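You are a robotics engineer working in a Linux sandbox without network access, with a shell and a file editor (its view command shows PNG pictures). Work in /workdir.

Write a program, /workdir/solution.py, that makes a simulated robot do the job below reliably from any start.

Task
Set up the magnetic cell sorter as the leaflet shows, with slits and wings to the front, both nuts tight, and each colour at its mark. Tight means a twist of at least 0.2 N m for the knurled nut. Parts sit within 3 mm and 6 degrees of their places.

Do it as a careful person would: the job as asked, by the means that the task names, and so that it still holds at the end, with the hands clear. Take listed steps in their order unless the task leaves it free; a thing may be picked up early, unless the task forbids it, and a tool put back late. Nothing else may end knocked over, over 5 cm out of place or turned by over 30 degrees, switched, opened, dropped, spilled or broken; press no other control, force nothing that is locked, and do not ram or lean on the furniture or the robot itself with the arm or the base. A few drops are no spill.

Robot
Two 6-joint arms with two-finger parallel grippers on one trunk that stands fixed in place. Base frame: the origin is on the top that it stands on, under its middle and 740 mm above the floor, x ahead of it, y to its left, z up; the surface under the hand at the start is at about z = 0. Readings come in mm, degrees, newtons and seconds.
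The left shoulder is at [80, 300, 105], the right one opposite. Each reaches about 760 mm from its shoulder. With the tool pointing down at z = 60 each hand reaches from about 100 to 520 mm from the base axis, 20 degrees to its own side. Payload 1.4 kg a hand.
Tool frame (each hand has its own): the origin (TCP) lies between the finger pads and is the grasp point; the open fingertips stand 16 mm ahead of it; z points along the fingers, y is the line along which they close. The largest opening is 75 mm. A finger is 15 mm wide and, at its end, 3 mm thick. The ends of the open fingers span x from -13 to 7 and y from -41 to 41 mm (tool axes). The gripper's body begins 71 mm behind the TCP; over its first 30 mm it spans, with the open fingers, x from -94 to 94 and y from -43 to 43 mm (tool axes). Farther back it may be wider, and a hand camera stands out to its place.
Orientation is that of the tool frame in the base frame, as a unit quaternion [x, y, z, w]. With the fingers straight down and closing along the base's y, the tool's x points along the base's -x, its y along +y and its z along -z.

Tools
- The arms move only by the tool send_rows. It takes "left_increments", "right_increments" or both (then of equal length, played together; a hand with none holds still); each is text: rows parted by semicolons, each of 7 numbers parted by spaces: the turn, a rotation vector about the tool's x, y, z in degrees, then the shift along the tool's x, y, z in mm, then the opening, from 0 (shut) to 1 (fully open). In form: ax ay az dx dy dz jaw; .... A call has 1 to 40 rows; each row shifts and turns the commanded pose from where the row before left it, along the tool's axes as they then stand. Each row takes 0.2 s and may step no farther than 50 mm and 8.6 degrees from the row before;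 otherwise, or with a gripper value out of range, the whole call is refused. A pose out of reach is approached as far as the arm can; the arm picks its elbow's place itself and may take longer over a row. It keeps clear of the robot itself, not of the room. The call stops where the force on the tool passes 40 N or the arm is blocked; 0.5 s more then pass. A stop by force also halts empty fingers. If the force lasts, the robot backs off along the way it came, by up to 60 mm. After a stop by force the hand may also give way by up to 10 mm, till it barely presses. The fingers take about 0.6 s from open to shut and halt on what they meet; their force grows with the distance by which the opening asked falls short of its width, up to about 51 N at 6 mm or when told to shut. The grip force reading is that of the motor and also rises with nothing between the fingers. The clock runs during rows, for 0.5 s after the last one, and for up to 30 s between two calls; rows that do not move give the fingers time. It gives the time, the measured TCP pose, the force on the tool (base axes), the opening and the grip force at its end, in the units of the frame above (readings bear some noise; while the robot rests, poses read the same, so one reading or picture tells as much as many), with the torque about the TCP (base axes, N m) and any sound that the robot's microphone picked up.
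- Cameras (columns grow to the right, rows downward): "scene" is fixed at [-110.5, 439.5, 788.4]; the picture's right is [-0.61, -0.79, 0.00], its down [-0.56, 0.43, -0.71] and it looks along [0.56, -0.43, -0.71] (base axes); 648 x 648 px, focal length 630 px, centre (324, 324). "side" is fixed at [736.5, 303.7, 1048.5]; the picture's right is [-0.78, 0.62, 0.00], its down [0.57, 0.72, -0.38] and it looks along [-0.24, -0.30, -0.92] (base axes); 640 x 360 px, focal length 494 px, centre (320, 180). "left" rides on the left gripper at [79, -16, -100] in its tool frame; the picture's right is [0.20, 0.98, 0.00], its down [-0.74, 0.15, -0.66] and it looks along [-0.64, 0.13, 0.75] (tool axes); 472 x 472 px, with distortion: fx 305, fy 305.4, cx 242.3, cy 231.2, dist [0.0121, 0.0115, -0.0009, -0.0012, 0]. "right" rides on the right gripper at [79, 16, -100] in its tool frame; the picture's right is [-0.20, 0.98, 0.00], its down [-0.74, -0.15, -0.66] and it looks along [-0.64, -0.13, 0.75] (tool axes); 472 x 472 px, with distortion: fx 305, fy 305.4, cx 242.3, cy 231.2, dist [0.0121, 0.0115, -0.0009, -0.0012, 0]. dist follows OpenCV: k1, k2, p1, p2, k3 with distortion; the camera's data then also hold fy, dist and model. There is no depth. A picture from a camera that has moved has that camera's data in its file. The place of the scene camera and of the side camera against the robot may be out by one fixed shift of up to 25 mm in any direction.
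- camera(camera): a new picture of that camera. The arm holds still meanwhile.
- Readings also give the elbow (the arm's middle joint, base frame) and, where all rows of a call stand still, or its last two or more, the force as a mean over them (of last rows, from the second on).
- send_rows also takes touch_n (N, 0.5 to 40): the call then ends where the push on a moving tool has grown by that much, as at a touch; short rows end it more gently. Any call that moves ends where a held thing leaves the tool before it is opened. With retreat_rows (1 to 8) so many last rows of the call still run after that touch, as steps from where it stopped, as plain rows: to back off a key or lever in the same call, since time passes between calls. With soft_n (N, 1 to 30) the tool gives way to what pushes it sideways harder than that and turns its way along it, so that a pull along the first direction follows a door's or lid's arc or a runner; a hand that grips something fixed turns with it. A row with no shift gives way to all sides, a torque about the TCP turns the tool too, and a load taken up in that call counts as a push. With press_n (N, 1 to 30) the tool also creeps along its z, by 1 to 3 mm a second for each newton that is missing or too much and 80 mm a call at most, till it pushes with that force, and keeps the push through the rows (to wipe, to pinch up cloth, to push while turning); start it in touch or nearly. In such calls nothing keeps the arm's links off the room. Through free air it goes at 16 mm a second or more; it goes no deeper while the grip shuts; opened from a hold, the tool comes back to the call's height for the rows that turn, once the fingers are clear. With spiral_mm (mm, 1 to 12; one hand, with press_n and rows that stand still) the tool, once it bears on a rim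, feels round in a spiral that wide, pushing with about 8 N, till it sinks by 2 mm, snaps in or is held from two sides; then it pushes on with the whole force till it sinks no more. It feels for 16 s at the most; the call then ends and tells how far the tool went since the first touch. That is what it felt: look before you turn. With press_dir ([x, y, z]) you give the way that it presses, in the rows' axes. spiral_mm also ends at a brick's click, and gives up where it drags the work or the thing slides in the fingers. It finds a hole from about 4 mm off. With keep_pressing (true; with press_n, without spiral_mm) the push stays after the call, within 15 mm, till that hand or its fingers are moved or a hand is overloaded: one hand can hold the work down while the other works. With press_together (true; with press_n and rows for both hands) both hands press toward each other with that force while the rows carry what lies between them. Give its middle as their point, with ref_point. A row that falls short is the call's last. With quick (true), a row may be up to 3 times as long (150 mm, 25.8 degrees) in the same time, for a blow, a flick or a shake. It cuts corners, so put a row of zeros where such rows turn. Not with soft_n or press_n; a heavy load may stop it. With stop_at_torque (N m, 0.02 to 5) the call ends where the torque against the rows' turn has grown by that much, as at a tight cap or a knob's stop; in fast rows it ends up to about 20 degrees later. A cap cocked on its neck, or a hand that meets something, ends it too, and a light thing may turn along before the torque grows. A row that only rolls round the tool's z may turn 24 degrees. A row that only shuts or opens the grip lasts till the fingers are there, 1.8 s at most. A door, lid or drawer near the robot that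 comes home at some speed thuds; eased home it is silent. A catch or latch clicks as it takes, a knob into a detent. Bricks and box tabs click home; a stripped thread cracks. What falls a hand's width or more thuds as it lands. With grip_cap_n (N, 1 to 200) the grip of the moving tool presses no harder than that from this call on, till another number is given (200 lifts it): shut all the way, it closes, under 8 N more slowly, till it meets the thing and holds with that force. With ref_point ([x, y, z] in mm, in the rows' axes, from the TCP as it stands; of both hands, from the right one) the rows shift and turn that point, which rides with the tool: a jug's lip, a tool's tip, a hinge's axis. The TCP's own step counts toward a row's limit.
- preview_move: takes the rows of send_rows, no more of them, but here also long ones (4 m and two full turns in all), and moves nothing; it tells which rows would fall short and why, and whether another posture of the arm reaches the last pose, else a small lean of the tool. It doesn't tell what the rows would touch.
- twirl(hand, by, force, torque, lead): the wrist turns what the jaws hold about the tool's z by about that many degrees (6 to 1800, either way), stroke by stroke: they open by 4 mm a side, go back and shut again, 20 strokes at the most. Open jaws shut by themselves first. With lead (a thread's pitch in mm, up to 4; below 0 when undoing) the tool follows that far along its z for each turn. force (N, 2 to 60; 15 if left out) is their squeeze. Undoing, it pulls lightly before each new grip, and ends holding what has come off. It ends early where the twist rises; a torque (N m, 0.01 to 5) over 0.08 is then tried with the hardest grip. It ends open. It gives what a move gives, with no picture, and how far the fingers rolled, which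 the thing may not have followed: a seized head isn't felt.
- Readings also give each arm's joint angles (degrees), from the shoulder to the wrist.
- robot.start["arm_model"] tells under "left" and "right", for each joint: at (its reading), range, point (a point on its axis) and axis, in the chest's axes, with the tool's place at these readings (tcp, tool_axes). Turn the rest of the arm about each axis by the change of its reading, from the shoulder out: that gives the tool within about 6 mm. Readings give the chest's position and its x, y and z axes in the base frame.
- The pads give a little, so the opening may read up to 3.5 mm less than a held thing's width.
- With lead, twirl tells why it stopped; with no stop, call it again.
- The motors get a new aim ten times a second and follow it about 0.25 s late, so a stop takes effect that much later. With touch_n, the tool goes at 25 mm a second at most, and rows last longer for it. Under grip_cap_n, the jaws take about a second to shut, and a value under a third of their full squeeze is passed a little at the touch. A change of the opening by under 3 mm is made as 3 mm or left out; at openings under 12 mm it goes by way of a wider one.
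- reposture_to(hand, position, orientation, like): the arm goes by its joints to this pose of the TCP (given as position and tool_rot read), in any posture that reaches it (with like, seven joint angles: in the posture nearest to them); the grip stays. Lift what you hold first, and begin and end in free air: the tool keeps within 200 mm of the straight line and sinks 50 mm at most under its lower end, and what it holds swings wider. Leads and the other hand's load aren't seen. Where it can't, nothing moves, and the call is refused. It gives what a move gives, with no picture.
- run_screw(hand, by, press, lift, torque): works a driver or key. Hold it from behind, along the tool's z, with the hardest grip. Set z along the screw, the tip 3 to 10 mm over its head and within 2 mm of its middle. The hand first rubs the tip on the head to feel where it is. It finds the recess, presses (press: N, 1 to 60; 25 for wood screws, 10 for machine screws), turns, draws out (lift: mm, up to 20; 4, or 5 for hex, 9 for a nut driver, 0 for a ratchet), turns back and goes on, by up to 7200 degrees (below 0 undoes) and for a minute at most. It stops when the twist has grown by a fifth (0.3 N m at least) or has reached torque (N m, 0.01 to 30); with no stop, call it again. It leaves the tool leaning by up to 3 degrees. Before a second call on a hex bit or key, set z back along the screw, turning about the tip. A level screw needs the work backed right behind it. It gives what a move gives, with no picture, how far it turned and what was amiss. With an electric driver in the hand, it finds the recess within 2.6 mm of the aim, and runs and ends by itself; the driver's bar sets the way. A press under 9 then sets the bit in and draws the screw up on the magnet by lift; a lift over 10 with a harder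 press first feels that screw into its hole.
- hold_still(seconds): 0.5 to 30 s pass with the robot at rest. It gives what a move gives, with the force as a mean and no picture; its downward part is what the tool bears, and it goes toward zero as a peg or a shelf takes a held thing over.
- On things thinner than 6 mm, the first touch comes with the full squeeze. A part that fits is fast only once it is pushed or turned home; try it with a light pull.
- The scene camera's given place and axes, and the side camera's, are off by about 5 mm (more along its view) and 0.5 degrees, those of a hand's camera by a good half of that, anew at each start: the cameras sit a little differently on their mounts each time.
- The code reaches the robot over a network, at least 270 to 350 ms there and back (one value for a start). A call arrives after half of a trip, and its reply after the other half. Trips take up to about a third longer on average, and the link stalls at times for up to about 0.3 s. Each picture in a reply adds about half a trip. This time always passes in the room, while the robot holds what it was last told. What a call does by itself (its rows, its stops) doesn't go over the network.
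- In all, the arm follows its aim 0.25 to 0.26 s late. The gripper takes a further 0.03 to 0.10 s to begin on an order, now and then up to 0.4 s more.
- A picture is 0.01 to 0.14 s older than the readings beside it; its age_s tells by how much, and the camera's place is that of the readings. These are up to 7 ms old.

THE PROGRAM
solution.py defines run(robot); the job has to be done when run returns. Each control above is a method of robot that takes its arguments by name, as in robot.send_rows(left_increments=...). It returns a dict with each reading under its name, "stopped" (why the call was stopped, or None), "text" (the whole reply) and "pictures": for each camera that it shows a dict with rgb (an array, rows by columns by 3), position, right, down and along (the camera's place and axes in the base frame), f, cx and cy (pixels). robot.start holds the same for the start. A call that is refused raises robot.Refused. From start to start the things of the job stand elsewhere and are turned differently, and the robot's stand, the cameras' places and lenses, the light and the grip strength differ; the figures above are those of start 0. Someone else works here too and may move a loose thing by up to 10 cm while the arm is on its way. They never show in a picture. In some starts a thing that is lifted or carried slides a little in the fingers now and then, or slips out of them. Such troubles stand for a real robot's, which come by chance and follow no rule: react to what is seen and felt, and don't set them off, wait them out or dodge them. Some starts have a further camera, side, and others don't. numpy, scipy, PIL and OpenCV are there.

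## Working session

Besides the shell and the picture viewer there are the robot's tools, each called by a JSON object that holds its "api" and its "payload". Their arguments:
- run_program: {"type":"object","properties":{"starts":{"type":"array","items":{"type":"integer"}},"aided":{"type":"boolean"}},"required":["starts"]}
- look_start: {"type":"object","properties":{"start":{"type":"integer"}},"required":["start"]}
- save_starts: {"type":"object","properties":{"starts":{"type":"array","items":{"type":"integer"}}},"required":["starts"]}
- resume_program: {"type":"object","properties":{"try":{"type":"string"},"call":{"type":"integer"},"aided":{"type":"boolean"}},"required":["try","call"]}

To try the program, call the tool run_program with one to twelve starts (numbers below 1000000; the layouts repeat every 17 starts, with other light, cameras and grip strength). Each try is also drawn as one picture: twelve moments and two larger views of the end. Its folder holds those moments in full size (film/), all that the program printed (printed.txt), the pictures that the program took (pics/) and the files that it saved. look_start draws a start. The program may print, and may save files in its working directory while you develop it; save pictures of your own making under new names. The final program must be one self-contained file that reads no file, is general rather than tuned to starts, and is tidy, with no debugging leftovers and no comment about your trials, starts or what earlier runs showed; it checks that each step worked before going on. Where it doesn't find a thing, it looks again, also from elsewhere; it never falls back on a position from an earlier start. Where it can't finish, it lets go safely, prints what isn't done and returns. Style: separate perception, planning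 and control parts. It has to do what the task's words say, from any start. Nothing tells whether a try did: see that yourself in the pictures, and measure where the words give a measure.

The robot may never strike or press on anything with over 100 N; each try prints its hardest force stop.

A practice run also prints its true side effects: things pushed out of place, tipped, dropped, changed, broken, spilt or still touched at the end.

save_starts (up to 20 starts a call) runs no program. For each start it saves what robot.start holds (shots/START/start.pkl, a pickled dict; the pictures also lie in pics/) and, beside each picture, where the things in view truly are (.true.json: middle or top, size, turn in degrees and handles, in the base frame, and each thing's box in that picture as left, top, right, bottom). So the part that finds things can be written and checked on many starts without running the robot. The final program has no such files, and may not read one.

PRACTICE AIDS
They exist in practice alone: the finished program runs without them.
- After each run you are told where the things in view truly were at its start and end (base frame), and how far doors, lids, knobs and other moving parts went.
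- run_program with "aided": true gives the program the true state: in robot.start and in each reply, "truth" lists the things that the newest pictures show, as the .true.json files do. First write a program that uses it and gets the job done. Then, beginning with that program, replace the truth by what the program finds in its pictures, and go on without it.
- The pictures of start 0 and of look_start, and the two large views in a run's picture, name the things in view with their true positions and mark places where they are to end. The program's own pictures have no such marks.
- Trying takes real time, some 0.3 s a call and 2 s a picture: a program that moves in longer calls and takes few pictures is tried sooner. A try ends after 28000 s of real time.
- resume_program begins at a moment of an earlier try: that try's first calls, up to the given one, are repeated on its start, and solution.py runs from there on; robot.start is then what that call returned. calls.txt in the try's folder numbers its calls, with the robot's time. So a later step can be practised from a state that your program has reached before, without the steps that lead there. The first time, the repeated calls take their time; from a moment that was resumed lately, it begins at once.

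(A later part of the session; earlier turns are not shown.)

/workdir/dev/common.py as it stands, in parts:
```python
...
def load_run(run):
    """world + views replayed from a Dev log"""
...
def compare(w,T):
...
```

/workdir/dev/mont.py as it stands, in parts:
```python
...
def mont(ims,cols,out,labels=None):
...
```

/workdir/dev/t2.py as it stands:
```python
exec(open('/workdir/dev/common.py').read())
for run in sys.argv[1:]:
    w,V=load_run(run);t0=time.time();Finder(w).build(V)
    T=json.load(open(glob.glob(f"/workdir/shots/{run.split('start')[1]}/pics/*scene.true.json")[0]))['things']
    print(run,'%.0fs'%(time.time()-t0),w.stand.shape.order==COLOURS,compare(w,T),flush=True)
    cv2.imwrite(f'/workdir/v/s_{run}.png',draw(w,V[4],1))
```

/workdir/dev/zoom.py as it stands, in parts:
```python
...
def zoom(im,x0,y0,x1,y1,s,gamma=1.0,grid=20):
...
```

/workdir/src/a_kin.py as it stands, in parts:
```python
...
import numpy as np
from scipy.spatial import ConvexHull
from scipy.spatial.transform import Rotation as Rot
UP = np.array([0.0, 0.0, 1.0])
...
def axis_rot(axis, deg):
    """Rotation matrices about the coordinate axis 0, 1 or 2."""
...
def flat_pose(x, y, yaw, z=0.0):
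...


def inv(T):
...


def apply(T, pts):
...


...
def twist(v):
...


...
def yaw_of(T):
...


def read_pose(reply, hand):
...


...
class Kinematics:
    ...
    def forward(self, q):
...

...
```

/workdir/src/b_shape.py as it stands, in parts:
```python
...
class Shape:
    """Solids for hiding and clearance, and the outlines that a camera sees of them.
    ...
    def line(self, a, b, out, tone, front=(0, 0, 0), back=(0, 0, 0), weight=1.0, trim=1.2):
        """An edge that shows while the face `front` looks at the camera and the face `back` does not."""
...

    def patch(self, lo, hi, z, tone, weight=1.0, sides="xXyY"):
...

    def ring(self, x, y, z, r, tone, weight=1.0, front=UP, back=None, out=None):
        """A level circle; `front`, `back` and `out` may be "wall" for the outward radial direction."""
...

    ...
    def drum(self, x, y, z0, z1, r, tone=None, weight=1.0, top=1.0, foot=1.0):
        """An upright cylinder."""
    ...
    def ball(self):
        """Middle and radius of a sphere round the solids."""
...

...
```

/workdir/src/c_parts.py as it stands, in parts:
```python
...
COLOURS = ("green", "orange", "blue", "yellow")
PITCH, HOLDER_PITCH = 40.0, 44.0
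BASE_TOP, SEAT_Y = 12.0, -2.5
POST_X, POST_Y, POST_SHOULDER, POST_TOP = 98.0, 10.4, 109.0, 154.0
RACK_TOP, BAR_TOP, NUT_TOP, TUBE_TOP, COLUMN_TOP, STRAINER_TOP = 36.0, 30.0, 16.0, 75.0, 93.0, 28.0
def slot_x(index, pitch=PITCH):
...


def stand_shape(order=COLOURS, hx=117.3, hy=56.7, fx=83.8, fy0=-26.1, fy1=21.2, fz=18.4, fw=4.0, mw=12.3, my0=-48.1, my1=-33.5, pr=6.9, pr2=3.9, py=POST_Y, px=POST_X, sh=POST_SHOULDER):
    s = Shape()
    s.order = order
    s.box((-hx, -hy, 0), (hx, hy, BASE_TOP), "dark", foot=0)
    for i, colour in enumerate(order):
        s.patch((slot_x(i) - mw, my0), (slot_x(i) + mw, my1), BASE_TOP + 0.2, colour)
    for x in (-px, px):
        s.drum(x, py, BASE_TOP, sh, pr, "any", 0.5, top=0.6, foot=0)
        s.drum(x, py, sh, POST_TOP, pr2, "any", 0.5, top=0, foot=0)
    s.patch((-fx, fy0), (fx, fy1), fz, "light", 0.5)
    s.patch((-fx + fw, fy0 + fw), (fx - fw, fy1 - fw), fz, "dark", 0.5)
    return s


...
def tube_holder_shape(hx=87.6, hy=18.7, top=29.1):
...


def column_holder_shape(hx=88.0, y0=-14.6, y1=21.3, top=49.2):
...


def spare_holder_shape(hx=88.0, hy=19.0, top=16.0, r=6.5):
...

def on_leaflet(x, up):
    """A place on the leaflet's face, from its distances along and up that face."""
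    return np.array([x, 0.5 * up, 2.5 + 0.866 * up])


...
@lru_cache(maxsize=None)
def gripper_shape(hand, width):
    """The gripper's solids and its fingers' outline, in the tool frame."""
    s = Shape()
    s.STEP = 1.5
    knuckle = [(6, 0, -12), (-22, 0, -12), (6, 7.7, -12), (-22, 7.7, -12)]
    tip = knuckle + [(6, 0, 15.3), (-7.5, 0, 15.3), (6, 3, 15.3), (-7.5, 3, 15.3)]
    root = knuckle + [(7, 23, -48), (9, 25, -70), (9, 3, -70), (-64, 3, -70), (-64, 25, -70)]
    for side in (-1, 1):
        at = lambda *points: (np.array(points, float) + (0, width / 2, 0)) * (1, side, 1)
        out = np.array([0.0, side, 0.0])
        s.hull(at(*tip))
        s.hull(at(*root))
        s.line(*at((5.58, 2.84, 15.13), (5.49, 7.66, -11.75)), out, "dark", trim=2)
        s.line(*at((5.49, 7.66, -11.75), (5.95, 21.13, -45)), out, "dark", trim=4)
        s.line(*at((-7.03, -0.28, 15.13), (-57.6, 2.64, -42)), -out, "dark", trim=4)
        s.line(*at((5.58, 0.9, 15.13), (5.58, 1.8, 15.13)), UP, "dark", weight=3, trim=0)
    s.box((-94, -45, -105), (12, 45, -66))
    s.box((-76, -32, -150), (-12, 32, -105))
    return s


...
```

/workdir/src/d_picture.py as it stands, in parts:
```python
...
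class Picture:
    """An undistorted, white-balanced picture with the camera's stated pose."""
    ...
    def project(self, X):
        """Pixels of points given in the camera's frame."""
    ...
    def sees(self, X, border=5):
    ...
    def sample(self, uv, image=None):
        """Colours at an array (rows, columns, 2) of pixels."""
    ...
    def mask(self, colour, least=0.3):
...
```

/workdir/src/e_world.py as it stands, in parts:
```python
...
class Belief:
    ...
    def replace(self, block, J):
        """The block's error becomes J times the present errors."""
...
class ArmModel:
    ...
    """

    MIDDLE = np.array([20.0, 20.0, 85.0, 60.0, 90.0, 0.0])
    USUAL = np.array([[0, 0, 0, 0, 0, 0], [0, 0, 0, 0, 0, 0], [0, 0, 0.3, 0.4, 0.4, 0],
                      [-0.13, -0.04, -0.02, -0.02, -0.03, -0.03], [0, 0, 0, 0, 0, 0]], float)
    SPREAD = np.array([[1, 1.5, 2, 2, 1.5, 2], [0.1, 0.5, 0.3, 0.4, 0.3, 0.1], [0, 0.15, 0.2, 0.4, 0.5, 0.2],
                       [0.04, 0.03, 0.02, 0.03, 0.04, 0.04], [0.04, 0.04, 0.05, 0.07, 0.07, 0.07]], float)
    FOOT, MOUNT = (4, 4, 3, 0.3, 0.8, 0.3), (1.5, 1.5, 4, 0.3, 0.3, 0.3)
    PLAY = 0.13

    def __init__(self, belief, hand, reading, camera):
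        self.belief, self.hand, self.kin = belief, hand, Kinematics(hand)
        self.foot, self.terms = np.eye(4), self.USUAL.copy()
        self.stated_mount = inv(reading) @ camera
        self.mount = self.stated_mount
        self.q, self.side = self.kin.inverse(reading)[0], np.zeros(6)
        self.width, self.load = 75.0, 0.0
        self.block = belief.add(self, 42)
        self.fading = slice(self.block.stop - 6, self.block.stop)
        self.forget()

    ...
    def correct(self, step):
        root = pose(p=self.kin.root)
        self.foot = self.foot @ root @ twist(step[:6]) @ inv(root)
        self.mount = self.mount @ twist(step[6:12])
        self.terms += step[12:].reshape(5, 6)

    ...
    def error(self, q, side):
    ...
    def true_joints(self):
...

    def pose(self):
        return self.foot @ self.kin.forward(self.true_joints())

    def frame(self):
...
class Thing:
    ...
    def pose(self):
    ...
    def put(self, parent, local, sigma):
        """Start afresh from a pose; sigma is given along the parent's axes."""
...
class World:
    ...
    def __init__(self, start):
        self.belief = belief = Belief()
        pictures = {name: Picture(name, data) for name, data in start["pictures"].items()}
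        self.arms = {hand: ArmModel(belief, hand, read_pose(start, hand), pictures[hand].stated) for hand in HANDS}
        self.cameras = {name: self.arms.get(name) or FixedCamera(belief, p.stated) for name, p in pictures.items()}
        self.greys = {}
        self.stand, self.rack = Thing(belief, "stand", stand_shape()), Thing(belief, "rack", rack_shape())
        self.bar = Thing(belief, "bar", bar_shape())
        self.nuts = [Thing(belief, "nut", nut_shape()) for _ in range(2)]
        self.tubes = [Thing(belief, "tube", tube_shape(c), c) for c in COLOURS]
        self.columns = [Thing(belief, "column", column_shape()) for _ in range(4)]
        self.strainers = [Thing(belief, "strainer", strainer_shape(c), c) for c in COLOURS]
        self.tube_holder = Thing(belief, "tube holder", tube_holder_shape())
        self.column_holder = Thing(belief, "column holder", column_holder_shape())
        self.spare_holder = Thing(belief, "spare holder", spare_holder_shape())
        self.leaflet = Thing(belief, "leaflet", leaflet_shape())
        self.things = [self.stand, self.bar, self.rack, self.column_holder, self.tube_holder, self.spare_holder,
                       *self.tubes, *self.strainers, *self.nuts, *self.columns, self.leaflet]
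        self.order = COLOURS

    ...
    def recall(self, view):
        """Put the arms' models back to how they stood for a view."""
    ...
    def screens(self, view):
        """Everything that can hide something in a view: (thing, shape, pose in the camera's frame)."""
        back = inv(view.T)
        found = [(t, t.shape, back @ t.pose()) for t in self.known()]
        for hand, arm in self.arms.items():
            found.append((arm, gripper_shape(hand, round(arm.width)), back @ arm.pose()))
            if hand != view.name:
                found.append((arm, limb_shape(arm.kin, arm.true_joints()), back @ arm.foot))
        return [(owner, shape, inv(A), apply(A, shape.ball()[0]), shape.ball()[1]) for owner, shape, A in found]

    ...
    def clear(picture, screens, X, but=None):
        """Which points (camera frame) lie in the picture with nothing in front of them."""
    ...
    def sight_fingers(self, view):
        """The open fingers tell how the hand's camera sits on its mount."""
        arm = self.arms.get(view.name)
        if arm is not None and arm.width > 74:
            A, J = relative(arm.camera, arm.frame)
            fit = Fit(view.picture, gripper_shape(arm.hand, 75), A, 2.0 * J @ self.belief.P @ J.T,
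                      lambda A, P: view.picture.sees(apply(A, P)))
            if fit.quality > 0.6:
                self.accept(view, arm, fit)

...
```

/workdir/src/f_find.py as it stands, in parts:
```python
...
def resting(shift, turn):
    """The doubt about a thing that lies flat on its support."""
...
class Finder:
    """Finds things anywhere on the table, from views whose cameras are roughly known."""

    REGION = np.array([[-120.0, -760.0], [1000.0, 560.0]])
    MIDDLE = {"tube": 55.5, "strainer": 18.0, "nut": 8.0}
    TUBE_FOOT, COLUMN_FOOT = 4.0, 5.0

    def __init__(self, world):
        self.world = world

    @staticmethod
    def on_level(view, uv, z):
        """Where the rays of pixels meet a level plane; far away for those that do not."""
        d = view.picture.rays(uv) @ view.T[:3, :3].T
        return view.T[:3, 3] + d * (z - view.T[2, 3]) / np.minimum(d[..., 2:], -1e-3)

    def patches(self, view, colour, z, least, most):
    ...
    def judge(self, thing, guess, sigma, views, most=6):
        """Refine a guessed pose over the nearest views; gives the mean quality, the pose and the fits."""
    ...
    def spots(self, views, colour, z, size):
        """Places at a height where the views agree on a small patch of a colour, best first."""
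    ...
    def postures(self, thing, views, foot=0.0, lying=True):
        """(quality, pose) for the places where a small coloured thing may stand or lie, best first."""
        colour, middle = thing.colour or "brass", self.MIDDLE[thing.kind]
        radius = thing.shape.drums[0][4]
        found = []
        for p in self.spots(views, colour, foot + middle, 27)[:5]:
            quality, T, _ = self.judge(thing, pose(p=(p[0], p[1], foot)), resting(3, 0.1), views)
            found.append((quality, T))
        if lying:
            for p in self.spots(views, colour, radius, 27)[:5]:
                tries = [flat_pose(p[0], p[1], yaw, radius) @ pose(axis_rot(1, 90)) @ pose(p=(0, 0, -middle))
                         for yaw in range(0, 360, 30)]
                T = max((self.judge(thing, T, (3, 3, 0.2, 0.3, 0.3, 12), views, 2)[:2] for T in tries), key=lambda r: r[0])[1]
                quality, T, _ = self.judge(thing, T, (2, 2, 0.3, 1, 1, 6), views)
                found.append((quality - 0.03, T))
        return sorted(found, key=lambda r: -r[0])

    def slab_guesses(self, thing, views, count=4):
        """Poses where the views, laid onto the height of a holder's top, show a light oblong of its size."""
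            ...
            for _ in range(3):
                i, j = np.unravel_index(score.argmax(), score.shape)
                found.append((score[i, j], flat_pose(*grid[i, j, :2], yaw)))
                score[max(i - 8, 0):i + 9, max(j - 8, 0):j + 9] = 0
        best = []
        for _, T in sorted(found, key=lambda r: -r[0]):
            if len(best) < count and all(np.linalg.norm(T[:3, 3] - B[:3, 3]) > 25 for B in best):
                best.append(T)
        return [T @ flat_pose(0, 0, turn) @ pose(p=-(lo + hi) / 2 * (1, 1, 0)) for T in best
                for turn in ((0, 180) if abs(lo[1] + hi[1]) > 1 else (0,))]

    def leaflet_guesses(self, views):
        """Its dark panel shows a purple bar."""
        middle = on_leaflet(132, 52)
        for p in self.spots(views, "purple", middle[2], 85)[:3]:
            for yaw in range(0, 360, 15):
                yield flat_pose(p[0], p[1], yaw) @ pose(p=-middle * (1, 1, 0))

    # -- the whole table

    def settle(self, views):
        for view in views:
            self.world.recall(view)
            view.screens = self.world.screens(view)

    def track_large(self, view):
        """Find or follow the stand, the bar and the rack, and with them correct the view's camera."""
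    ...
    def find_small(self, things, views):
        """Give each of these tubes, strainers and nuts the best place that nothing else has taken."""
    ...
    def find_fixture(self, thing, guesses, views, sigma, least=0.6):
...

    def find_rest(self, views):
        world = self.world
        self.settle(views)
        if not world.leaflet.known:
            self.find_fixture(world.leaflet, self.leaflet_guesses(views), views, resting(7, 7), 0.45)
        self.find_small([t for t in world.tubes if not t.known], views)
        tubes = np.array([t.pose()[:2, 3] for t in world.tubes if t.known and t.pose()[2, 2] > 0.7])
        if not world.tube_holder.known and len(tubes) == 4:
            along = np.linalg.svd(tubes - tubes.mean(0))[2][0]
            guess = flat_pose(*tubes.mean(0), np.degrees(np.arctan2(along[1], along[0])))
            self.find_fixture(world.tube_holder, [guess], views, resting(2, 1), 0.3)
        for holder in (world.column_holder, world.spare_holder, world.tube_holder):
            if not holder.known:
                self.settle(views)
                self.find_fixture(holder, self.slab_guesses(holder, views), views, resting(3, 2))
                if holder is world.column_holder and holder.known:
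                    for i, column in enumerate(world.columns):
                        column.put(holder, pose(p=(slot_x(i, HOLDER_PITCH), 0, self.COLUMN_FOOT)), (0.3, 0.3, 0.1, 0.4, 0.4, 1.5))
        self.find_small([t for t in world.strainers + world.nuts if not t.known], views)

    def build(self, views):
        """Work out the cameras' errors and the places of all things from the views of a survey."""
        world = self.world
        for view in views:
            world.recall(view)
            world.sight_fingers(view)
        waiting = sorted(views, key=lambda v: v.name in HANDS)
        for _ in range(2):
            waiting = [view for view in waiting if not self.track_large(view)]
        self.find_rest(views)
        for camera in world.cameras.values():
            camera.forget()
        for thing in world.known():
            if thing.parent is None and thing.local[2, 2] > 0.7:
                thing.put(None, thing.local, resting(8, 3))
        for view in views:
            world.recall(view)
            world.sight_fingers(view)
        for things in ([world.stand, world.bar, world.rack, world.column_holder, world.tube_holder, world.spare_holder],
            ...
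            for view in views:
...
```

```bash
cd /workdir && tail -n +38 runs/006_start14/printed.txt | cut -c1-420
```

```text
dither
1 [ 0.04 -0.2   0.12 -0.38  0.06  0.09]
1 [ 0.04  0.04 -0.46  0.03  0.11 -0.02]
1 [ 0.09 -0.24  0.13 -0.11  0.25 -0.01]
1 [-0.13  0.01 -0.35  0.14 -0.16  0.08]
2 [ 0.22  0.1  -0.8   0.43  0.17  0.19]
2 [ 0.05 -0.16 -0.2   0.06  0.11 -0.02]
2 [-0.01 -0.1  -0.5   0.09 -0.17  0.07]
2 [ 0.01  0.12 -0.42 -0.14  0.02  0.07]
ramps
1 1 [0.37 0.95 0.14 0.47 0.41 0.35]
1 1 [0.37 0.83 0.52 0.01 0.76 0.66]
1 -1 [-0.24 -0.58 -0.66 -0.65 -0.3  -0.34]
1 -1 [-0.2  -0.54 -0.53 -0.77 -0.44 -0.26]
4 1 [0.25 0.61 0.62 0.41 0.56 0.54]
4 1 [ 0.33  0.89 -0.    0.73  0.64  0.5 ]
4 -1 [-0.4  -0.94 -0.63 -0.48 -0.7  -0.3 ]
4 -1 [-0.28 -0.82 -0.72 -0.39 -0.52 -0.43]
10 1 [0.32 0.88 0.13 0.87 0.48 0.49]
10 1 [0.05 0.3  0.62 0.28 0.23 0.06]
10 -1 [-0.29 -0.78 -0.7  -0.24 -0.64 -0.33]
10 -1 [-0.3  -0.49 -0.97 -0.05 -0.82 -0.52]
reposture
1.0 [-3.1 -0.4 -8.6] [-0.32 -0.51 -0.92 -0.08 -0.83 -0.53] []
   [-2.  -0.7 -6.3]
1.0 [-1.8 -0.4 -3.6] [-0.2  -0.19 -0.37 -0.17 -0.47 -0.31] []
   [-1.8 -0.3 -3.5]
1.1000000000000085 [ 0.6  0.  -2. ] [-0.19 -0.88  0.78 -0.74 -0.48 -0.28] []
   [ 0.6 -0.2 -2.2]
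left t 99.6 at [330.7 380.1  48.6] err [ 0.7  0.1 -1.4] [ 0.12  0.92 -0.37] F [4.3, -0.4, 0.8] [-0.05, 0.11, 0.08] w 0.0 32.2 None
left t 103.5 at [331.4 380.7  14.8] err [ 1.4  0.7 34.8] [-0.52 -0.19 -0.12] F [0.9, -0.7, 0.5] [0.0, 0.04, 0.03] w 0.0 32.6 stopped in row 15 (left hand): the force on the tool changed by as much as was asked; the commanded pose now lies on the row's line, as far along as the tool got
["stopped in row 15 (left hand): the force on the tool changed by as much as was asked; the commanded pose now lies on the row's line, as far along as the tool got"]
left t 104.5 at [331.3 380.6  14.9] err [ 1.3  0.6 34.9] [-0.17 -0.33 -0.07] F [1.0, -0.3, -0.2] [0.04, -0.03, 0.02] w 0.0 32.3 None
left t 105.6 at [326.4 381.6  48.7] err [-3.6  1.6 28.7] [ 0.11  0.57 -0.24] F [-1.9, -2.3, -2.8] [0.06, -0.09, 0.03] w 0.0 32.1 None
every row is in reach
left hand would fall short: row 1 (row 1: joint 4 at its end (1 is at the shoulder); short by 404.0 mm and 0.0 degrees; no clear posture reaches the last pose from here)
left t 108.4 at [330.7 381.7  25.3] err [ 4.3  0.1 11.6] [-0.48 -1.01  0.45] F [-0.3, 0.2, 1.3] [0.03, 0.02, -0.03] w 0.0 32.5 None
left t 109.5 at [330.9 382.3  21.5] err [ 4.5  0.7 11.8] [-0.49 -1.01  0.34] F [0.4, 1.3, 2.1] [-0.01, 0.11, 0.04] w 0.0 32.6 None
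left t 110.5 at [331.4 381.8  16.7] err [ 5.   0.2 11. ] [-0.48 -1.01  0.45] F [-1.7, 1.7, 3.4] [-0.04, 0.09, -0.04] w 0.0 32.2 None
left t 111.5 at [331.5 382.2  14.7] err [ 5.1  0.6 13. ] [-0.49 -1.01  0.34] F [-1.2, 1.4, 4.9] [0.0, 0.04, -0.07] w 0.0 32.5 None
left t 112.5 at [331.5 382.3  14.5] err [ 5.1  0.7 16.8] [-0.49 -1.01  0.34] F [-1.9, 0.2, 9.2] [-0.04, 0.06, -0.06] w 0.0 31.8 None
left t 113.5 at [331.5 382.2  14.4] err [ 5.1  0.6 20.7] [-0.63 -1.22  0.36] F [-0.9, 1.1, 12.5] [-0.07, 0.09, -0.05] w 0.0 32.2 None
left t 114.5 at [331.6 382.2  14.2] err [ 5.2  0.6 24.5] [-0.62 -1.11  0.36] F [-3.4, 1.2, 16.0] [-0.04, 0.04, -0.1] w 0.0 32.8 None
left t 115.8 at [327.4 380.6  41.7] err [ 1. -1.  2.] [0. 0. 0.] F [0.1, 0.9, -3.3] [0.03, -0.12, 0.0] w 0.0 32.6 None
left t 116.8 at [331.8 381.9  27.7] err [ 5.4  0.3 13. ] [-0.5  -1.12  0.34] F [0.2, 0.5, 3.2] [-0.04, 0.04, -0.04] w 0.0 32.3 None
left t 119.6 at [331.3 381.8  14.8] err [4.9 0.2 0.1] [-0.52 -0.99  0.22] F [-0.9, 1.4, 9.2] [-0.05, 0.08, -0.06] w 0.0 32.3 None
[]
left t 120.6 at [331.3 381.8  14.8] err [4.9 0.2 0.1] [-0.52 -0.99  0.22] F [-1.4, 0.5, 8.6] [-0.04, 0.16, 0.01] w 0.0 32.5 None
left t 121.6 at [326.6 380.3  39.1] err [  0.2  -1.3 -15.6] [ 0.25  0.34 -0.05] F [-0.2, 0.1, -2.9] [0.05, -0.05, 0.0] w 0.0 32.3 None
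```

```bash
cd /workdir && cat dev/mont.py dev/zoom.py && cat > /tmp/g1.py <<'E'
exec(open('/workdir/dev/common.py').read())
import pickle
L=pickle.load(open('/workdir/runs/007_start0/log.pkl','rb'))
print([ (e['cam']) for e in L['log']])
ims=[]
for s in (0,3,8,13):
    S=pickle.load(open(f'/workdir/shots/{s}/start.pkl','rb'))
    p=Picture('scene',S['pictures']['scene']);T=read_pose(S,'right')
    uv=p.project(apply(inv(p.stated),apply(T,(-20,0,-90))))
    x,y=uv.astype(int);im=np.clip(p.rgb[...,::-1],0,255).astype(np.uint8)
    x=np.clip(x,100,548);y=np.clip(y,100,548)
    ims.append(zoom(im,x-100,y-100,x+100,y+100,3,0.55,0))
mont(ims,2,'/workdir/v/a.png')
E
python3 /tmp/g1.py; python3 - <<'E'
import pickle
S=pickle.load(open('/workdir/shots/0/start.pkl','rb'))
print(S.keys()); print(S['text'][:1500])
E
```

```text
import sys,cv2,numpy as np
def mont(ims,cols,out,labels=None):
    h=max(i.shape[0] for i in ims);w=max(i.shape[1] for i in ims)
    rows=(len(ims)+cols-1)//cols
    M=np.zeros((rows*h,cols*w,3),np.uint8)
    for k,i in enumerate(ims):
        i=i.copy()
        if labels: cv2.putText(i,str(labels[k]),(4,16),0,0.5,(0,255,255),1,cv2.LINE_AA)
        M[k//cols*h:k//cols*h+i.shape[0],k%cols*w:k%cols*w+i.shape[1]]=i
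    cv2.imwrite(out,M)
if __name__=='__main__':
    out,cols,scale=sys.argv[1],int(sys.argv[2]),float(sys.argv[3]); fs=sys.argv[4:]
    mont([cv2.resize(cv2.imread(f),None,fx=scale,fy=scale,interpolation=cv2.INTER_CUBIC if scale>1 else cv2.INTER_AREA) for f in fs],cols,out,[f.split('/')[-1][:-4] for f in fs])
import cv2,numpy as np,sys
def zoom(im,x0,y0,x1,y1,s,gamma=1.0,grid=20):
    if isinstance(im,str): im=cv2.imread(im)
    z=cv2.resize(im[y0:y1,x0:x1],None,fx=s,fy=s,interpolation=cv2.INTER_CUBIC)
    z=(255*(z/255.)**gamma).astype(np.uint8)
    if grid:
        for x in range((x0+grid-1)//grid*grid,x1,grid):
            X=int((x-x0+.5)*s); cv2.line(z,(X,0),(X,8),(0,0,255),1); cv2.putText(z,str(x),(X+2,20),0,0.35,(0,0,255),1)
            for y in range((y0+grid-1)//grid*grid,y1,grid): cv2.circle(z,(X,int((y-y0+.5)*s)),1,(0,0,255),-1)
        for y in range((y0+grid-1)//grid*grid,y1,grid):
            Y=int((y-y0+.5)*s); cv2.line(z,(0,Y),(8,Y),(0,0,255),1); cv2.putText(z,str(y),(10,Y+4),0,0.35,(0,0,255),1)
    return z
['scene', 'side', 'left', 'left', 'left', 'left', 'left', 'left', 'left', 'right', 'right', 'right', 'right', 'right', 'right', 'right']
dict_keys(['stopped', 'text', 'time_s', 'left_position', 'left_tool_rot', 'left_wrist_force', 'left_torque', 'left_gripper_width', 'left_grip_force', 'left_joint angles', 'left_elbow', 'right_position', 'right_tool_rot', 'right_wrist_force', 'right_torque', 'right_gripper_width', 'right_grip_force', 'right_joint angles', 'right_elbow', 'chest position', 'chest axes', 'pictures', 'arm_model'])
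time_s: 0.0
left_position: [396.9, 295.2, 120.8]
left_tool_rot: [-0.001, 1.0, -0.004, -0.006]
left_wrist_force: [-0.2, -0.9, 0.4]
left_torque: [0.01, 0.0, -0.02]
left_gripper_width: 75.0
left_grip_force: 0.1
left_joint angles: [0.5, 25.1, 0.0, 74.9, 80.7, 89.5, 0.6]
left_elbow: [192.0, 299.1, 344.1]
right_position: [393.7, -295.0, 126.0]
right_tool_rot: [0.002, 1.0, 0.005, -0.014]
right_wrist_force: [0.3, -0.2, -0.1]
right_torque: [0.03, 0.01, -0.01]
right_gripper_width: 75.0
right_grip_force: 0.1
right_joint angles: [0.4, 25.3, 0.0, 73.6, 82.7, 89.3, 0.6]
right_elbow: [193.1, -299.2, 344.2]
chest position: [0.0, 0.0, 105.1]
chest axes: [[1.0, 0.0, 0.0], [0.0, 1.0, 0.0], [0.0, 0.0, 1.0]]
```

View /workdir/v/a.png

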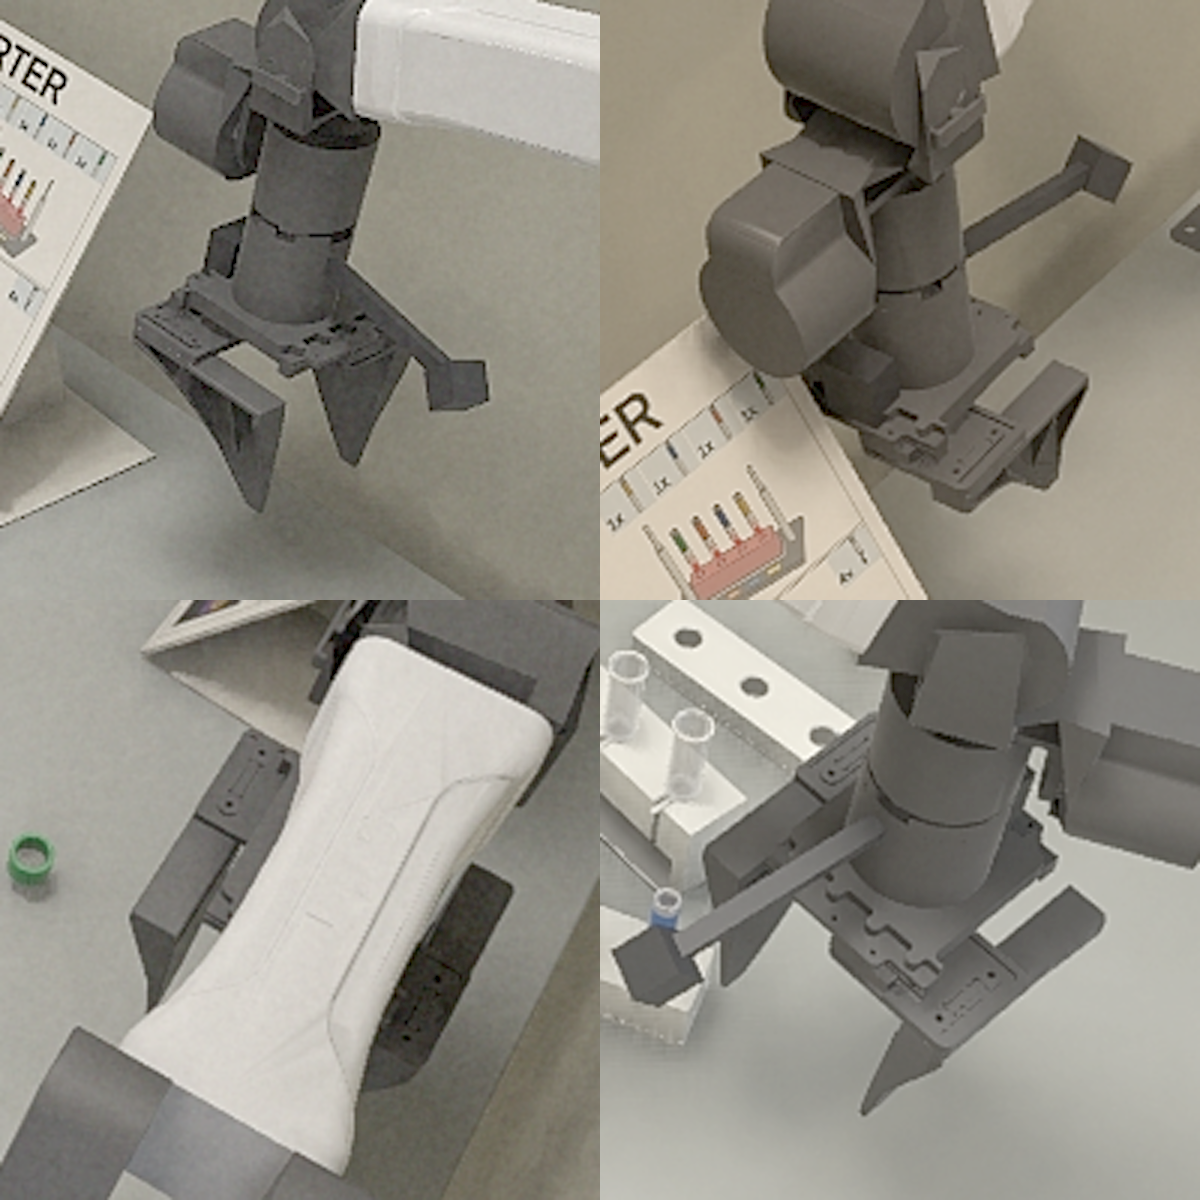

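```bash
cd /workdir && cat > /tmp/g2.py <<'E'
exec(open('/workdir/dev/common.py').read())
import pickle
def spheres_outline(im,p,A,off,s,boxes):
    for lo,hi,col in boxes:
        C=np.array([(x,y,z) for x in (lo[0],hi[0]) for y in (lo[1],hi[1]) for z in (lo[2],hi[2])],float)
        U=(p.project(apply(A,C))-off+.5)*s
        for i in range(8):
            for b in (1,2,4):
                if not i&b: cv2.line(im,tuple(U[i].astype(int)),tuple(U[i|b].astype(int)),col,1,cv2.LINE_AA)
ims=[]
for run,k in (('007_start3',0),('007_start13',0),('007_start0',0),('007_start3',4),('007_start0',4),('007_start5',4)):
    w,V=load_run(run);Finder(w).build(V);v=V[k] if V[k].name=='scene' else [u for u in V if u.name=='scene'][k>0]
    w.recall(v);p=v.picture;T=w.arms['right'].pose();A=inv(v.T)@T
    x,y=p.project(apply(A,(-20,0,-90))).astype(int);im=np.clip(p.rgb[...,::-1],0,255).astype(np.uint8)
    x=np.clip(x,100,548);y=np.clip(y,100,548);s=2.5
    z=cv2.resize(im[y-100:y+100,x-100:x+100],None,fx=s,fy=s,interpolation=cv2.INTER_CUBIC);z=(255*(z/255.)**.55).astype(np.uint8)
    spheres_outline(z,p,A,np.array([x-100,y-100]),s,[((-94,-43,-101),(6,43,-71),(0,255,0)),((-85,-70,-85),(5,70,-71),(0,255,255)),((68,5,-111),(90,27,-89),(0,0,255))])
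    ims.append(z)
mont(ims,3,'/workdir/v/a.png')
E
OMP_NUM_THREADS=1 python3 /tmp/g2.py
```

```text
(no output)
```

View /workdir/v/a.png

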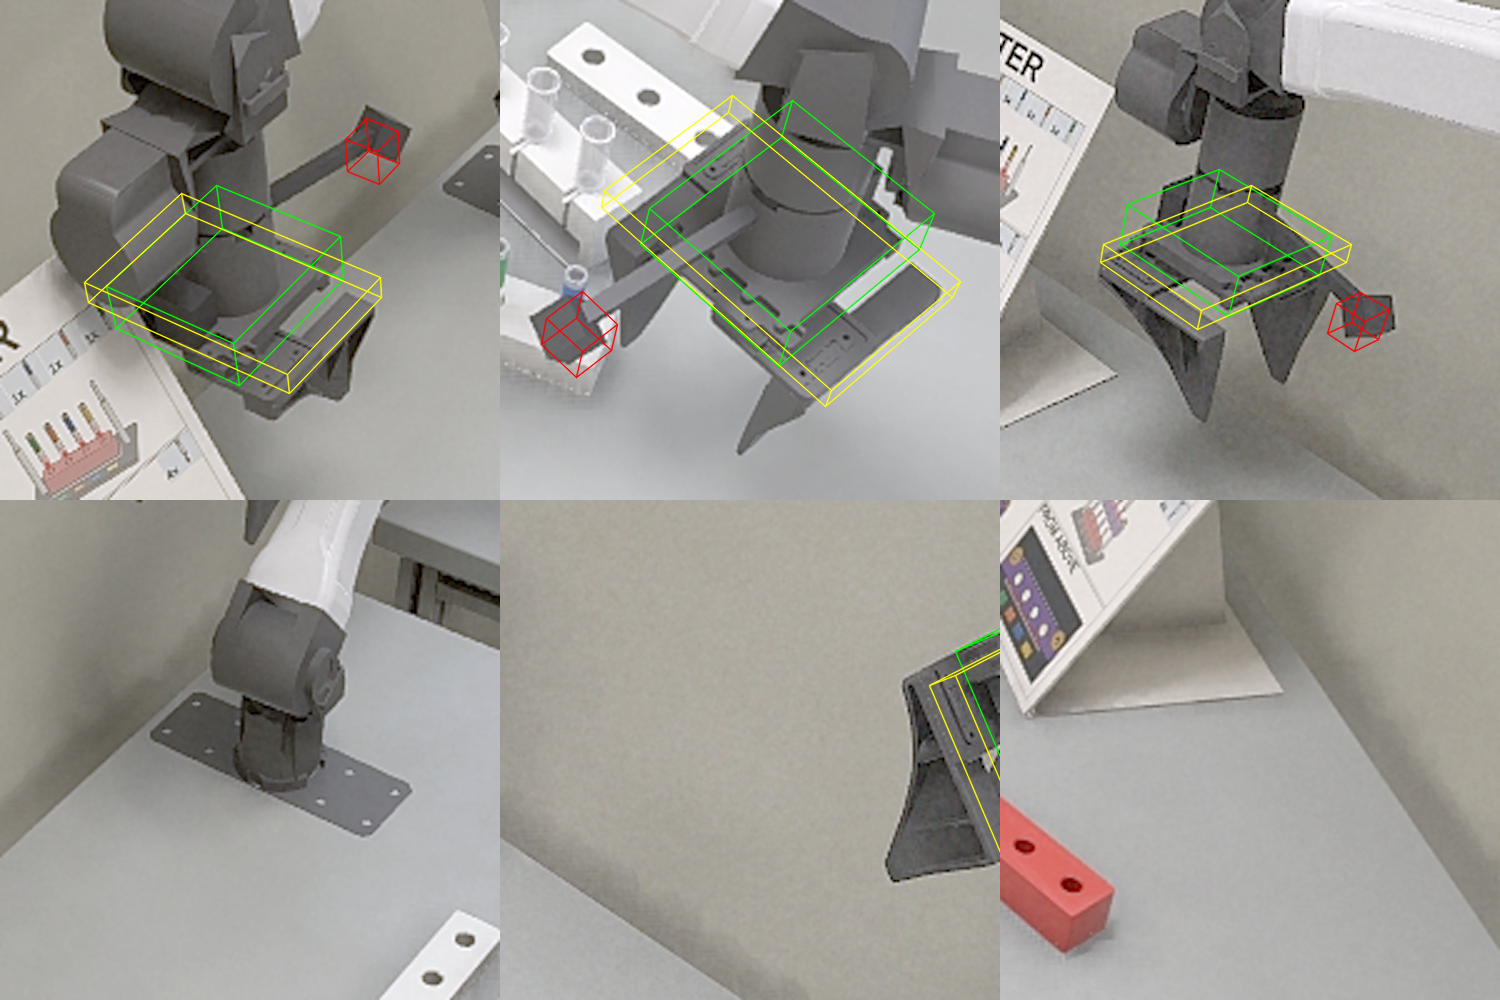

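```bash
cd /workdir && python3 - <<'E'
import re
p='src/e_world.py';s=open(p).read()
a=s.index("    USUAL = ");b=s.index("    PLAY = 0.13")
s=s[:a]+'''    USUAL = np.array([[0, 0.3, -1.0, 0.7, -0.2, 0], [0, 0.27, -0.12, 0, -0.1, 0], [0, 0.05, 0.27, 0.38, 0.6, 0],
                      [-0.11, -0.05, -0.02, -0.02, -0.04, -0.03], [0, 0, 0, 0, 0, 0]], float)
    SPREAD = np.array([[0.6, 0.8, 1.2, 1.8, 1.3, 2.4], [0.1, 0.3, 0.3, 0.4, 0.3, 0.1], [0, 0.1, 0.15, 0.3, 0.4, 0.2],
                       [0.04, 0.03, 0.02, 0.03, 0.04, 0.04], [0.04, 0.04, 0.05, 0.07, 0.07, 0.07]], float)
    USUAL_FOOT, FOOT = (3.0, 0.0, -2.0, 0.0, -1.0, 0.0), (7, 3, 2.5, 0.25, 0.35, 0.3)
    MOUNT = (1.5, 1.5, 3.6, 0.25, 0.2, 0.2)
'''+s[b:]
s=s.replace('''        self.foot, self.terms = np.eye(4), self.USUAL.copy()
''','''        root = pose(p=self.kin.root)
        self.foot, self.terms = root @ twist(self.USUAL_FOOT) @ inv(root), self.USUAL.copy()
''')
s=s.replace('''    def pose(self):
        return self.foot @ self.kin.forward(self.true_joints())
''','''    def reading_for(self, q):
        """What the joints read when they truly stand at q."""
        return q - self.error(q - self.terms[0], self.side)

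    def pose(self):
        return self.foot @ self.kin.forward(self.true_joints())
''')
open(p,'w').write(s)

p='src/c_parts.py';s=open(p).read()
a=s.index("def stand_shape");b=s.index("def on_leaflet")
s=s[:a]+'''def stand_shape(order=COLOURS):
    s = Shape()
    s.order = order
    s.box((-117.3, -56.7, 0), (117.3, 56.7, BASE_TOP), "dark", foot=0)
    for i, colour in enumerate(order):
        s.patch((slot_x(i) - 12.3, -48.1), (slot_x(i) + 12.3, -33.5), BASE_TOP + 0.2, colour)
    for x in (-POST_X, POST_X):
        s.drum(x, POST_Y, BASE_TOP, POST_SHOULDER, 6.9, "any", 0.5, top=0.6, foot=0)
        s.drum(x, POST_Y, POST_SHOULDER, POST_TOP, 3.9, "any", 0.5, top=0, foot=0)
    s.patch((-83.8, -26.1), (83.8, 21.2), FRAME_TOP, "light", 0.5)
    s.patch((-79.8, -22.1), (79.8, 17.2), FRAME_TOP, "dark", 0.5)
    return s


def rack_shape():
    s = Shape()
    s.box((-78.1, -18.6, 0), (78.1, 18.6, RACK_TOP), "red", trim=3)
    for i in range(4):
        s.ring(slot_x(i), 0, RACK_TOP, 6.4, "dark")
    return s


def bar_shape():
    s = Shape()
    s.box((-111.2, -17.3, 0), (111.2, 17.3, BAR_TOP), "purple")
    for x in (-POST_X, POST_X):
        s.ring(x, BAR_HOLE_Y, BAR_TOP, 4.3, "dark")
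    for i in range(4):
        s.patch((slot_x(i) - 4.5, BAR_SLOT_Y - 4.5), (slot_x(i) + 4.5, BAR_SLOT_Y + 4.5), BAR_TOP, "dark", sides="xXY")
    return s


def nut_shape():
    s = Shape()
    s.drum(0, 0, 0, NUT_TOP, 11.65, "brass")
    s.ring(0, 0, NUT_TOP, 4.0, "dark")
    return s


def tube_shape(colour):
    s = Shape()
    s.drum(0, 0, 41.6, 69.3, 5.9, colour, top=0)
    s.ring(0, 0, 69.3, 5.9, colour, front="wall", out=UP)
    s.drum(0, 0, 0, TUBE_TOP, 5.4)
    return s


def column_shape():
    s = Shape()
    s.drum(0, 0, 44.0, COLUMN_TOP - 2, 7.7, "any", 0.6, top=0, foot=0.5)
    s.ring(0, 0, COLUMN_TOP - 0.5, 8.7, "any", 0.6)
    s.drum(0, 0, 0, 44.0, 4.0)
    return s


def strainer_shape(colour):
    s = Shape()
    s.drum(0, 0, 11.3, STRAINER_TOP, 10.9, colour, foot=0.5)
    s.drum(0, 0, 0, 11.3, 5.1, colour, 0.5, top=0)
    return s


def holder_shape(y0, y1, top, holes=False):
    s = Shape()
    s.box((-87.8, y0, 0), (87.8, y1, top))
    s.patch((-87.8, y0), (87.8, y1), top, "light")
    for i in range(4 if holes else 0):
        s.ring(slot_x(i, HOLDER_PITCH), 0, top, 6.5, "dark", 2.0)
    return s


'''+s[b:]
s=s.replace("BASE_TOP, SEAT_Y = 12.0, -2.5\n","BASE_TOP, FRAME_TOP, SEAT_Y = 12.0, 18.4, -2.5\nBAR_HOLE_Y, BAR_SLOT_Y = 10.0, -3.0\n")
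s=s.replace('''    s.box((-94, -45, -105), (12, 45, -66))
    s.box((-76, -32, -150), (-12, 32, -105))
''','''    s.box((-87, -max(45, width / 2 + 33), -90), (5, max(45, width / 2 + 33), -62))
    s.drum(-44, 0, -166, -90, 31)
    lens = np.array([86.0, 17.5 if hand == "right" else -17.5, -108.0])
    s.lens = lens
''')
open(p,'w').write(s)
p='src/e_world.py';s=open(p).read()
s=s.replace("tube_holder_shape()","holder_shape(-18.7, 18.7, 29.1)").replace("column_holder_shape()","holder_shape(-14.6, 21.3, 49.2)").replace("spare_holder_shape()","holder_shape(-19.0, 19.0, 16.0, True)")
open(p,'w').write(s)
p='src/c_parts.py';s=open(p).read()
s=s.replace('''    lens = np.array([86.0, 17.5 if hand == "right" else -17.5, -108.0])
    s.lens = lens
''','').replace("def gripper_shape(hand, width)","def gripper_shape(width)")
open(p,'w').write(s)
p='src/e_world.py';s=open(p).read()
s=s.replace("gripper_shape(hand, round(arm.width))","gripper_shape(round(arm.width))").replace("gripper_shape(arm.hand, 75)","gripper_shape(75)")
open(p,'w').write(s)

p='src/f_find.py';s=open(p).read()
a=s.index("    def leaflet_guesses");b=s.index("    # -- the whole table")
s=s[:a]+'''    def leaflet_guesses(self, views, count=4):
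        """Poses that lay the leaflet's red and purple drawings onto patches of these colours."""
        marks = {colour: np.array([on_leaflet(*at) for at in places]) for colour, places in self.PRINTS.items()}
        turns, guesses = axis_rot(2, np.arange(0, 360, 6)), []
        for colour, points in marks.items():
            for point in points[:3]:
                for p in self.spots(views, colour, point[2], 40)[:4]:
                    guesses.append(pose(turns, (p - turns @ point) * (1, 1, 0)))
        if not guesses:
            return []
        guesses, score = np.concatenate(guesses), 0
        for view in views:
            A = inv(view.T) @ guesses
            facing = inv(A)[:, 1, 3] < 0.58 * inv(A)[:, 2, 3] - 50
            for colour, points in marks.items():
                apart = cv2.distanceTransform((~view.picture.mask(colour, 0.2)).astype(np.uint8), cv2.DIST_L2, 3)
                X = points @ np.swapaxes(A[:, :3, :3], 1, 2) + A[:, None, :3, 3]
                miss = view.picture.sample(view.picture.project(X).clip(-9, 9999), apart) * X[..., 2] / view.picture.f[0]
                score = score + (view.picture.sees(X) * facing[:, None] * (np.exp(-(miss / 12) ** 2) - 0.3)).sum(1)
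        return guesses[np.argsort(-score)[:count]]

'''+s[b:]
s=s.replace('''    TUBE_FOOT, COLUMN_FOOT = 4.0, 5.0
''','''    TUBE_FOOT, COLUMN_FOOT = 4.0, 5.0
    PRINTS = {"red": ((135, 209), (0, 116), (-134, 27), (1, 218), (-133, 118), (134, 115), (0, 34)),
              "purple": ((135, 48), (-133, 151), (1, 61))}
''')
s=s.replace("found.append((quality - 0.03, T))","found.append((quality - (0.15 if thing.kind == \"nut\" else 0.03), T))")
a=s.index("    def find_rest");b=s.index("    def build")
s=s[:a]+'''    def slot(self, index, foot):
        return pose(p=(slot_x(index, HOLDER_PITCH), 0, foot))

    def find_columns(self, views):
        """The columns stand off the middle of their holder, which tells its front."""
        holder, columns = self.world.column_holder, self.world.columns
        self.find_fixture(holder, self.slab_guesses(holder, views), views, resting(3, 2))
        if holder.known:
            ways = (holder.local, holder.local @ flat_pose(0, 2 * holder.shape.ball()[0][1], 180))
            merit = [sum(self.judge(columns[0], T @ self.slot(i, self.COLUMN_FOOT), resting(0.7, 0.1), views, 8)[0]
                         for i in range(4)) for T in ways]
            holder.put(None, ways[np.argmax(merit)], resting(2, 1))
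            for i, column in enumerate(columns):
                column.put(holder, self.slot(i, self.COLUMN_FOOT), (0.3, 0.3, 0.1, 0.4, 0.4, 1.5))

    def find_tubes(self, views):
        """Find the holder, by its tubes if they show well, and tell which colour stands in which hole."""
        holder, tubes = self.world.tube_holder, self.world.tubes
        at = np.array([p[:2] for t in tubes for p in self.spots(views, t.colour, self.TUBE_FOOT + self.MIDDLE["tube"], 27)[:1]])
        guesses = self.slab_guesses(holder, views)
        if len(at) == 4:
            along = np.linalg.svd(at - at.mean(0))[2][0]
            guesses.append(flat_pose(*at.mean(0), np.degrees(np.arctan2(along[1], along[0]))))
        best = (2.0, None, None)
        for guess in guesses:
            quality, T, _ = self.judge(holder, guess, resting(3, 2), views, 8)
            if quality > 0.3:
                merit = np.array([[self.colour_share(t, T @ self.slot(i, self.TUBE_FOOT), views) for i in range(4)] for t in tubes])
                rows, holes = linear_sum_assignment(-merit)
                best = max(best, (quality + merit[rows, holes].sum(), T, holes), key=lambda r: r[0])
        if best[1] is not None:
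            holder.put(None, best[1], resting(2, 1))
            for tube, hole in zip(tubes, best[2]):
                tube.put(holder, self.slot(hole, self.TUBE_FOOT), (0.3, 0.3, 0.1, 0.7, 0.7, 0.1))

    def colour_share(self, thing, T, views):
        """In what share of the views that show it the middle of a thing has its colour."""
        hits = []
        for view in views:
            X = apply(inv(view.T) @ T, [(0, 0, self.MIDDLE[thing.kind])])
            if self.world.clear(view.picture, view.screens, X, thing)[0]:
                x, y = view.picture.project(X)[0].round().astype(int)
                hits.append(view.picture.mask(thing.colour, 0.2)[y - 2:y + 3, x - 2:x + 3].any())
        return sum(hits) / (len(hits) + 0.3)

    def find_rest(self, views):
        world = self.world
        self.settle(views)
        if not world.leaflet.known:
            self.find_fixture(world.leaflet, self.leaflet_guesses(views), views, resting(7, 4), 0.45)
        if not world.column_holder.known:
            self.find_columns(views)
        if not world.tube_holder.known:
            self.find_tubes(views)
        if not world.spare_holder.known:
            self.settle(views)
            self.find_fixture(world.spare_holder, self.slab_guesses(world.spare_holder, views), views, resting(3, 2))
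        self.find_small([t for t in world.tubes + world.strainers + world.nuts if not t.known], views)

'''+s[b:]
s=s.replace('''        return [T @ flat_pose(0, 0, turn) @ pose(p=-(lo + hi) / 2 * (1, 1, 0)) for T in best
                for turn in ((0, 180) if abs(lo[1] + hi[1]) > 1 else (0,))]''','''        return [T @ pose(p=-(lo + hi) / 2 * (1, 1, 0)) for T in best]''')
open(p,'w').write(s)
p='src/a_kin.py';s=open(p).read()
s=s.replace("from scipy.spatial import ConvexHull","from scipy.optimize import linear_sum_assignment\nfrom scipy.spatial import ConvexHull")
open(p,'w').write(s)
p='dev/t2.py';s=open(p).read()
s=s.replace("compare(w,T),flush","compare(w,T),*['%s(%.0f,%.0f;%.0f)'%(t.name[:5],*t.pose()[:2,3],yaw_of(t.pose())) for t in [w.leaflet,w.spare_holder]+w.nuts if t.known],flush")
open(p,'w').write(s)
E
export OMP_NUM_THREADS=1; (python3 dev/t2.py 007_start{0,1,2,3,4,5} > /tmp/o1 2>&1 & python3 dev/t2.py 007_start{6,7,8,9,10,13} > /tmp/o2 2>&1; wait); cat /tmp/o1 /tmp/o2 | cut -c1-420
```

```text
007_start0 14s True BAD stand(9.9,1.8,0.3;0.4) BAD bar(9.9,2.2,0.1;0.1) BAD rack(9.8,2.5,-0.3;0.0) BAD green tube(9.7,0.7,0.8;0.0) BAD orange tube(9.7,1.2,0.9;0.0) BAD blue tube(10.0,1.3,0.9;0.0) BAD yellow tube(10.2,1.5,0.8;0.0) BAD green strainer(10.1,1.3,0.4;0.0) BAD orange strainer(10.8,1.5,0.7;0.0) BAD blue strainer(10.2,1.1,0.7;0.0) BAD yellow strainer(10.5,-0.0,-0.7;0.0) nut2(628,-102) BAD nut(10.4,1.9,0.5;0.0
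007_start1 14s True BAD stand(-7.7,-2.8,0.1;-0.4) BAD bar(-8.0,-3.4,-0.1;-0.4) BAD rack(-7.7,-2.9,-0.1;-0.1) BAD green tube(-8.2,-2.3,0.0;0.0) BAD orange tube(-7.3,-2.0,0.0;0.0) BAD blue tube(-8.9,-1.7,0.1;0.0) BAD yellow tube(-8.3,-2.7,0.0;0.0) BAD green strainer(-8.0,-3.1,-0.3;0.0) BAD orange strainer(-8.5,-2.4,-0.8;0.0) BAD blue strainer(-8.1,-3.0,0.3;0.0) BAD yellow strainer(-7.9,-2.1,-0.6;0.0) nut2(610,-25) BAD 
007_start2 15s True stand(-2.0,-0.4,0.2;0.3) nut2(601,-135) nut(-1.7,-0.9,0.2;0.0) leafl(856,-157;-178) spare(273,-85;-0) nut(601,-135;-0) nut(657,-100;-0)
007_start3 16s True stand(4.2,2.4,0.3;0.1) nut(4.5,2.3,0.4;0.0) nut2(710,-115) leafl(715,-186;179) spare(230,-84;0) nut(642,-34;0) nut(710,-115;-0)
007_start4 15s True stand(1.0,0.7,0.3;-0.3) nut2(634,-105) nut(1.4,1.2,0.1;0.0) leafl(814,-170;-172) spare(276,-84;-0) nut(634,-105;-0) nut(782,-90;-0)
007_start5 15s True stand(3.6,2.9,0.2;0.4) nut(5.4,3.5,0.7;0.0) nut2(611,-34) leafl(794,-182;180) spare(229,-83;0) nut(756,-140;-0) nut(611,-34;-0)
007_start6 15s True stand(-0.4,3.4,0.0;0.2) nut2(632,-87) nut(0.4,4.7,-0.2;0.0) leafl(733,-169;-178) spare(224,-82;0) nut(632,-87;0) nut(762,-88;-0)
007_start7 15s True stand(2.6,3.5,0.1;0.5) nut(3.2,4.8,0.5;0.0) nut2(733,-58) leafl(756,-164;171) spare(278,-83;0) nut(782,-60;-0) nut(733,-58;-0)
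007_start8 14s True stand(1.5,-0.6,0.1;0.1) nut(1.7,-1.8,-0.2;0.0) nut2(694,-75) leafl(826,-170;175) spare(226,-85;-0) nut(765,-41;-0) nut(694,-75;-0)
007_start9 13s True stand(3.1,4.8,0.2;-0.1) BAD nut(4.6,5.4,-0.2;0.0) nut2(540,30) leafl(795,-115;-180) spare(179,-80;0) nut(676,-36;-0) nut(540,30;-0)
007_start10 15s True BAD stand(-12.5,1.1,0.1;0.7) BAD bar(-11.7,0.8,-0.0;0.5) BAD rack(-11.1,0.7,-0.0;0.4) BAD green tube(-11.9,-0.2,1.7;0.0) BAD orange tube(-12.0,0.0,1.5;0.0) BAD blue tube(-12.4,-0.7,1.8;0.0) BAD yellow tube(-11.4,-0.1,1.6;0.0) BAD green strainer(-10.8,0.8,-0.1;0.0) BAD orange strainer(-11.8,-0.2,0.5;0.0) BAD blue strainer(-11.9,1.0,-0.2;0.0) BAD yellow strainer(-11.1,-1.4,0.3;0.0) BAD nut(-11.4,0.
007_start13 14s True stand(-2.7,3.8,0.1;0.6) nut(-3.1,2.9,0.6;0.0) nut2(296,-52) leafl(471,131;-87) spare(383,-471;90) nut(357,68;0) nut(296,-52;-0)
```

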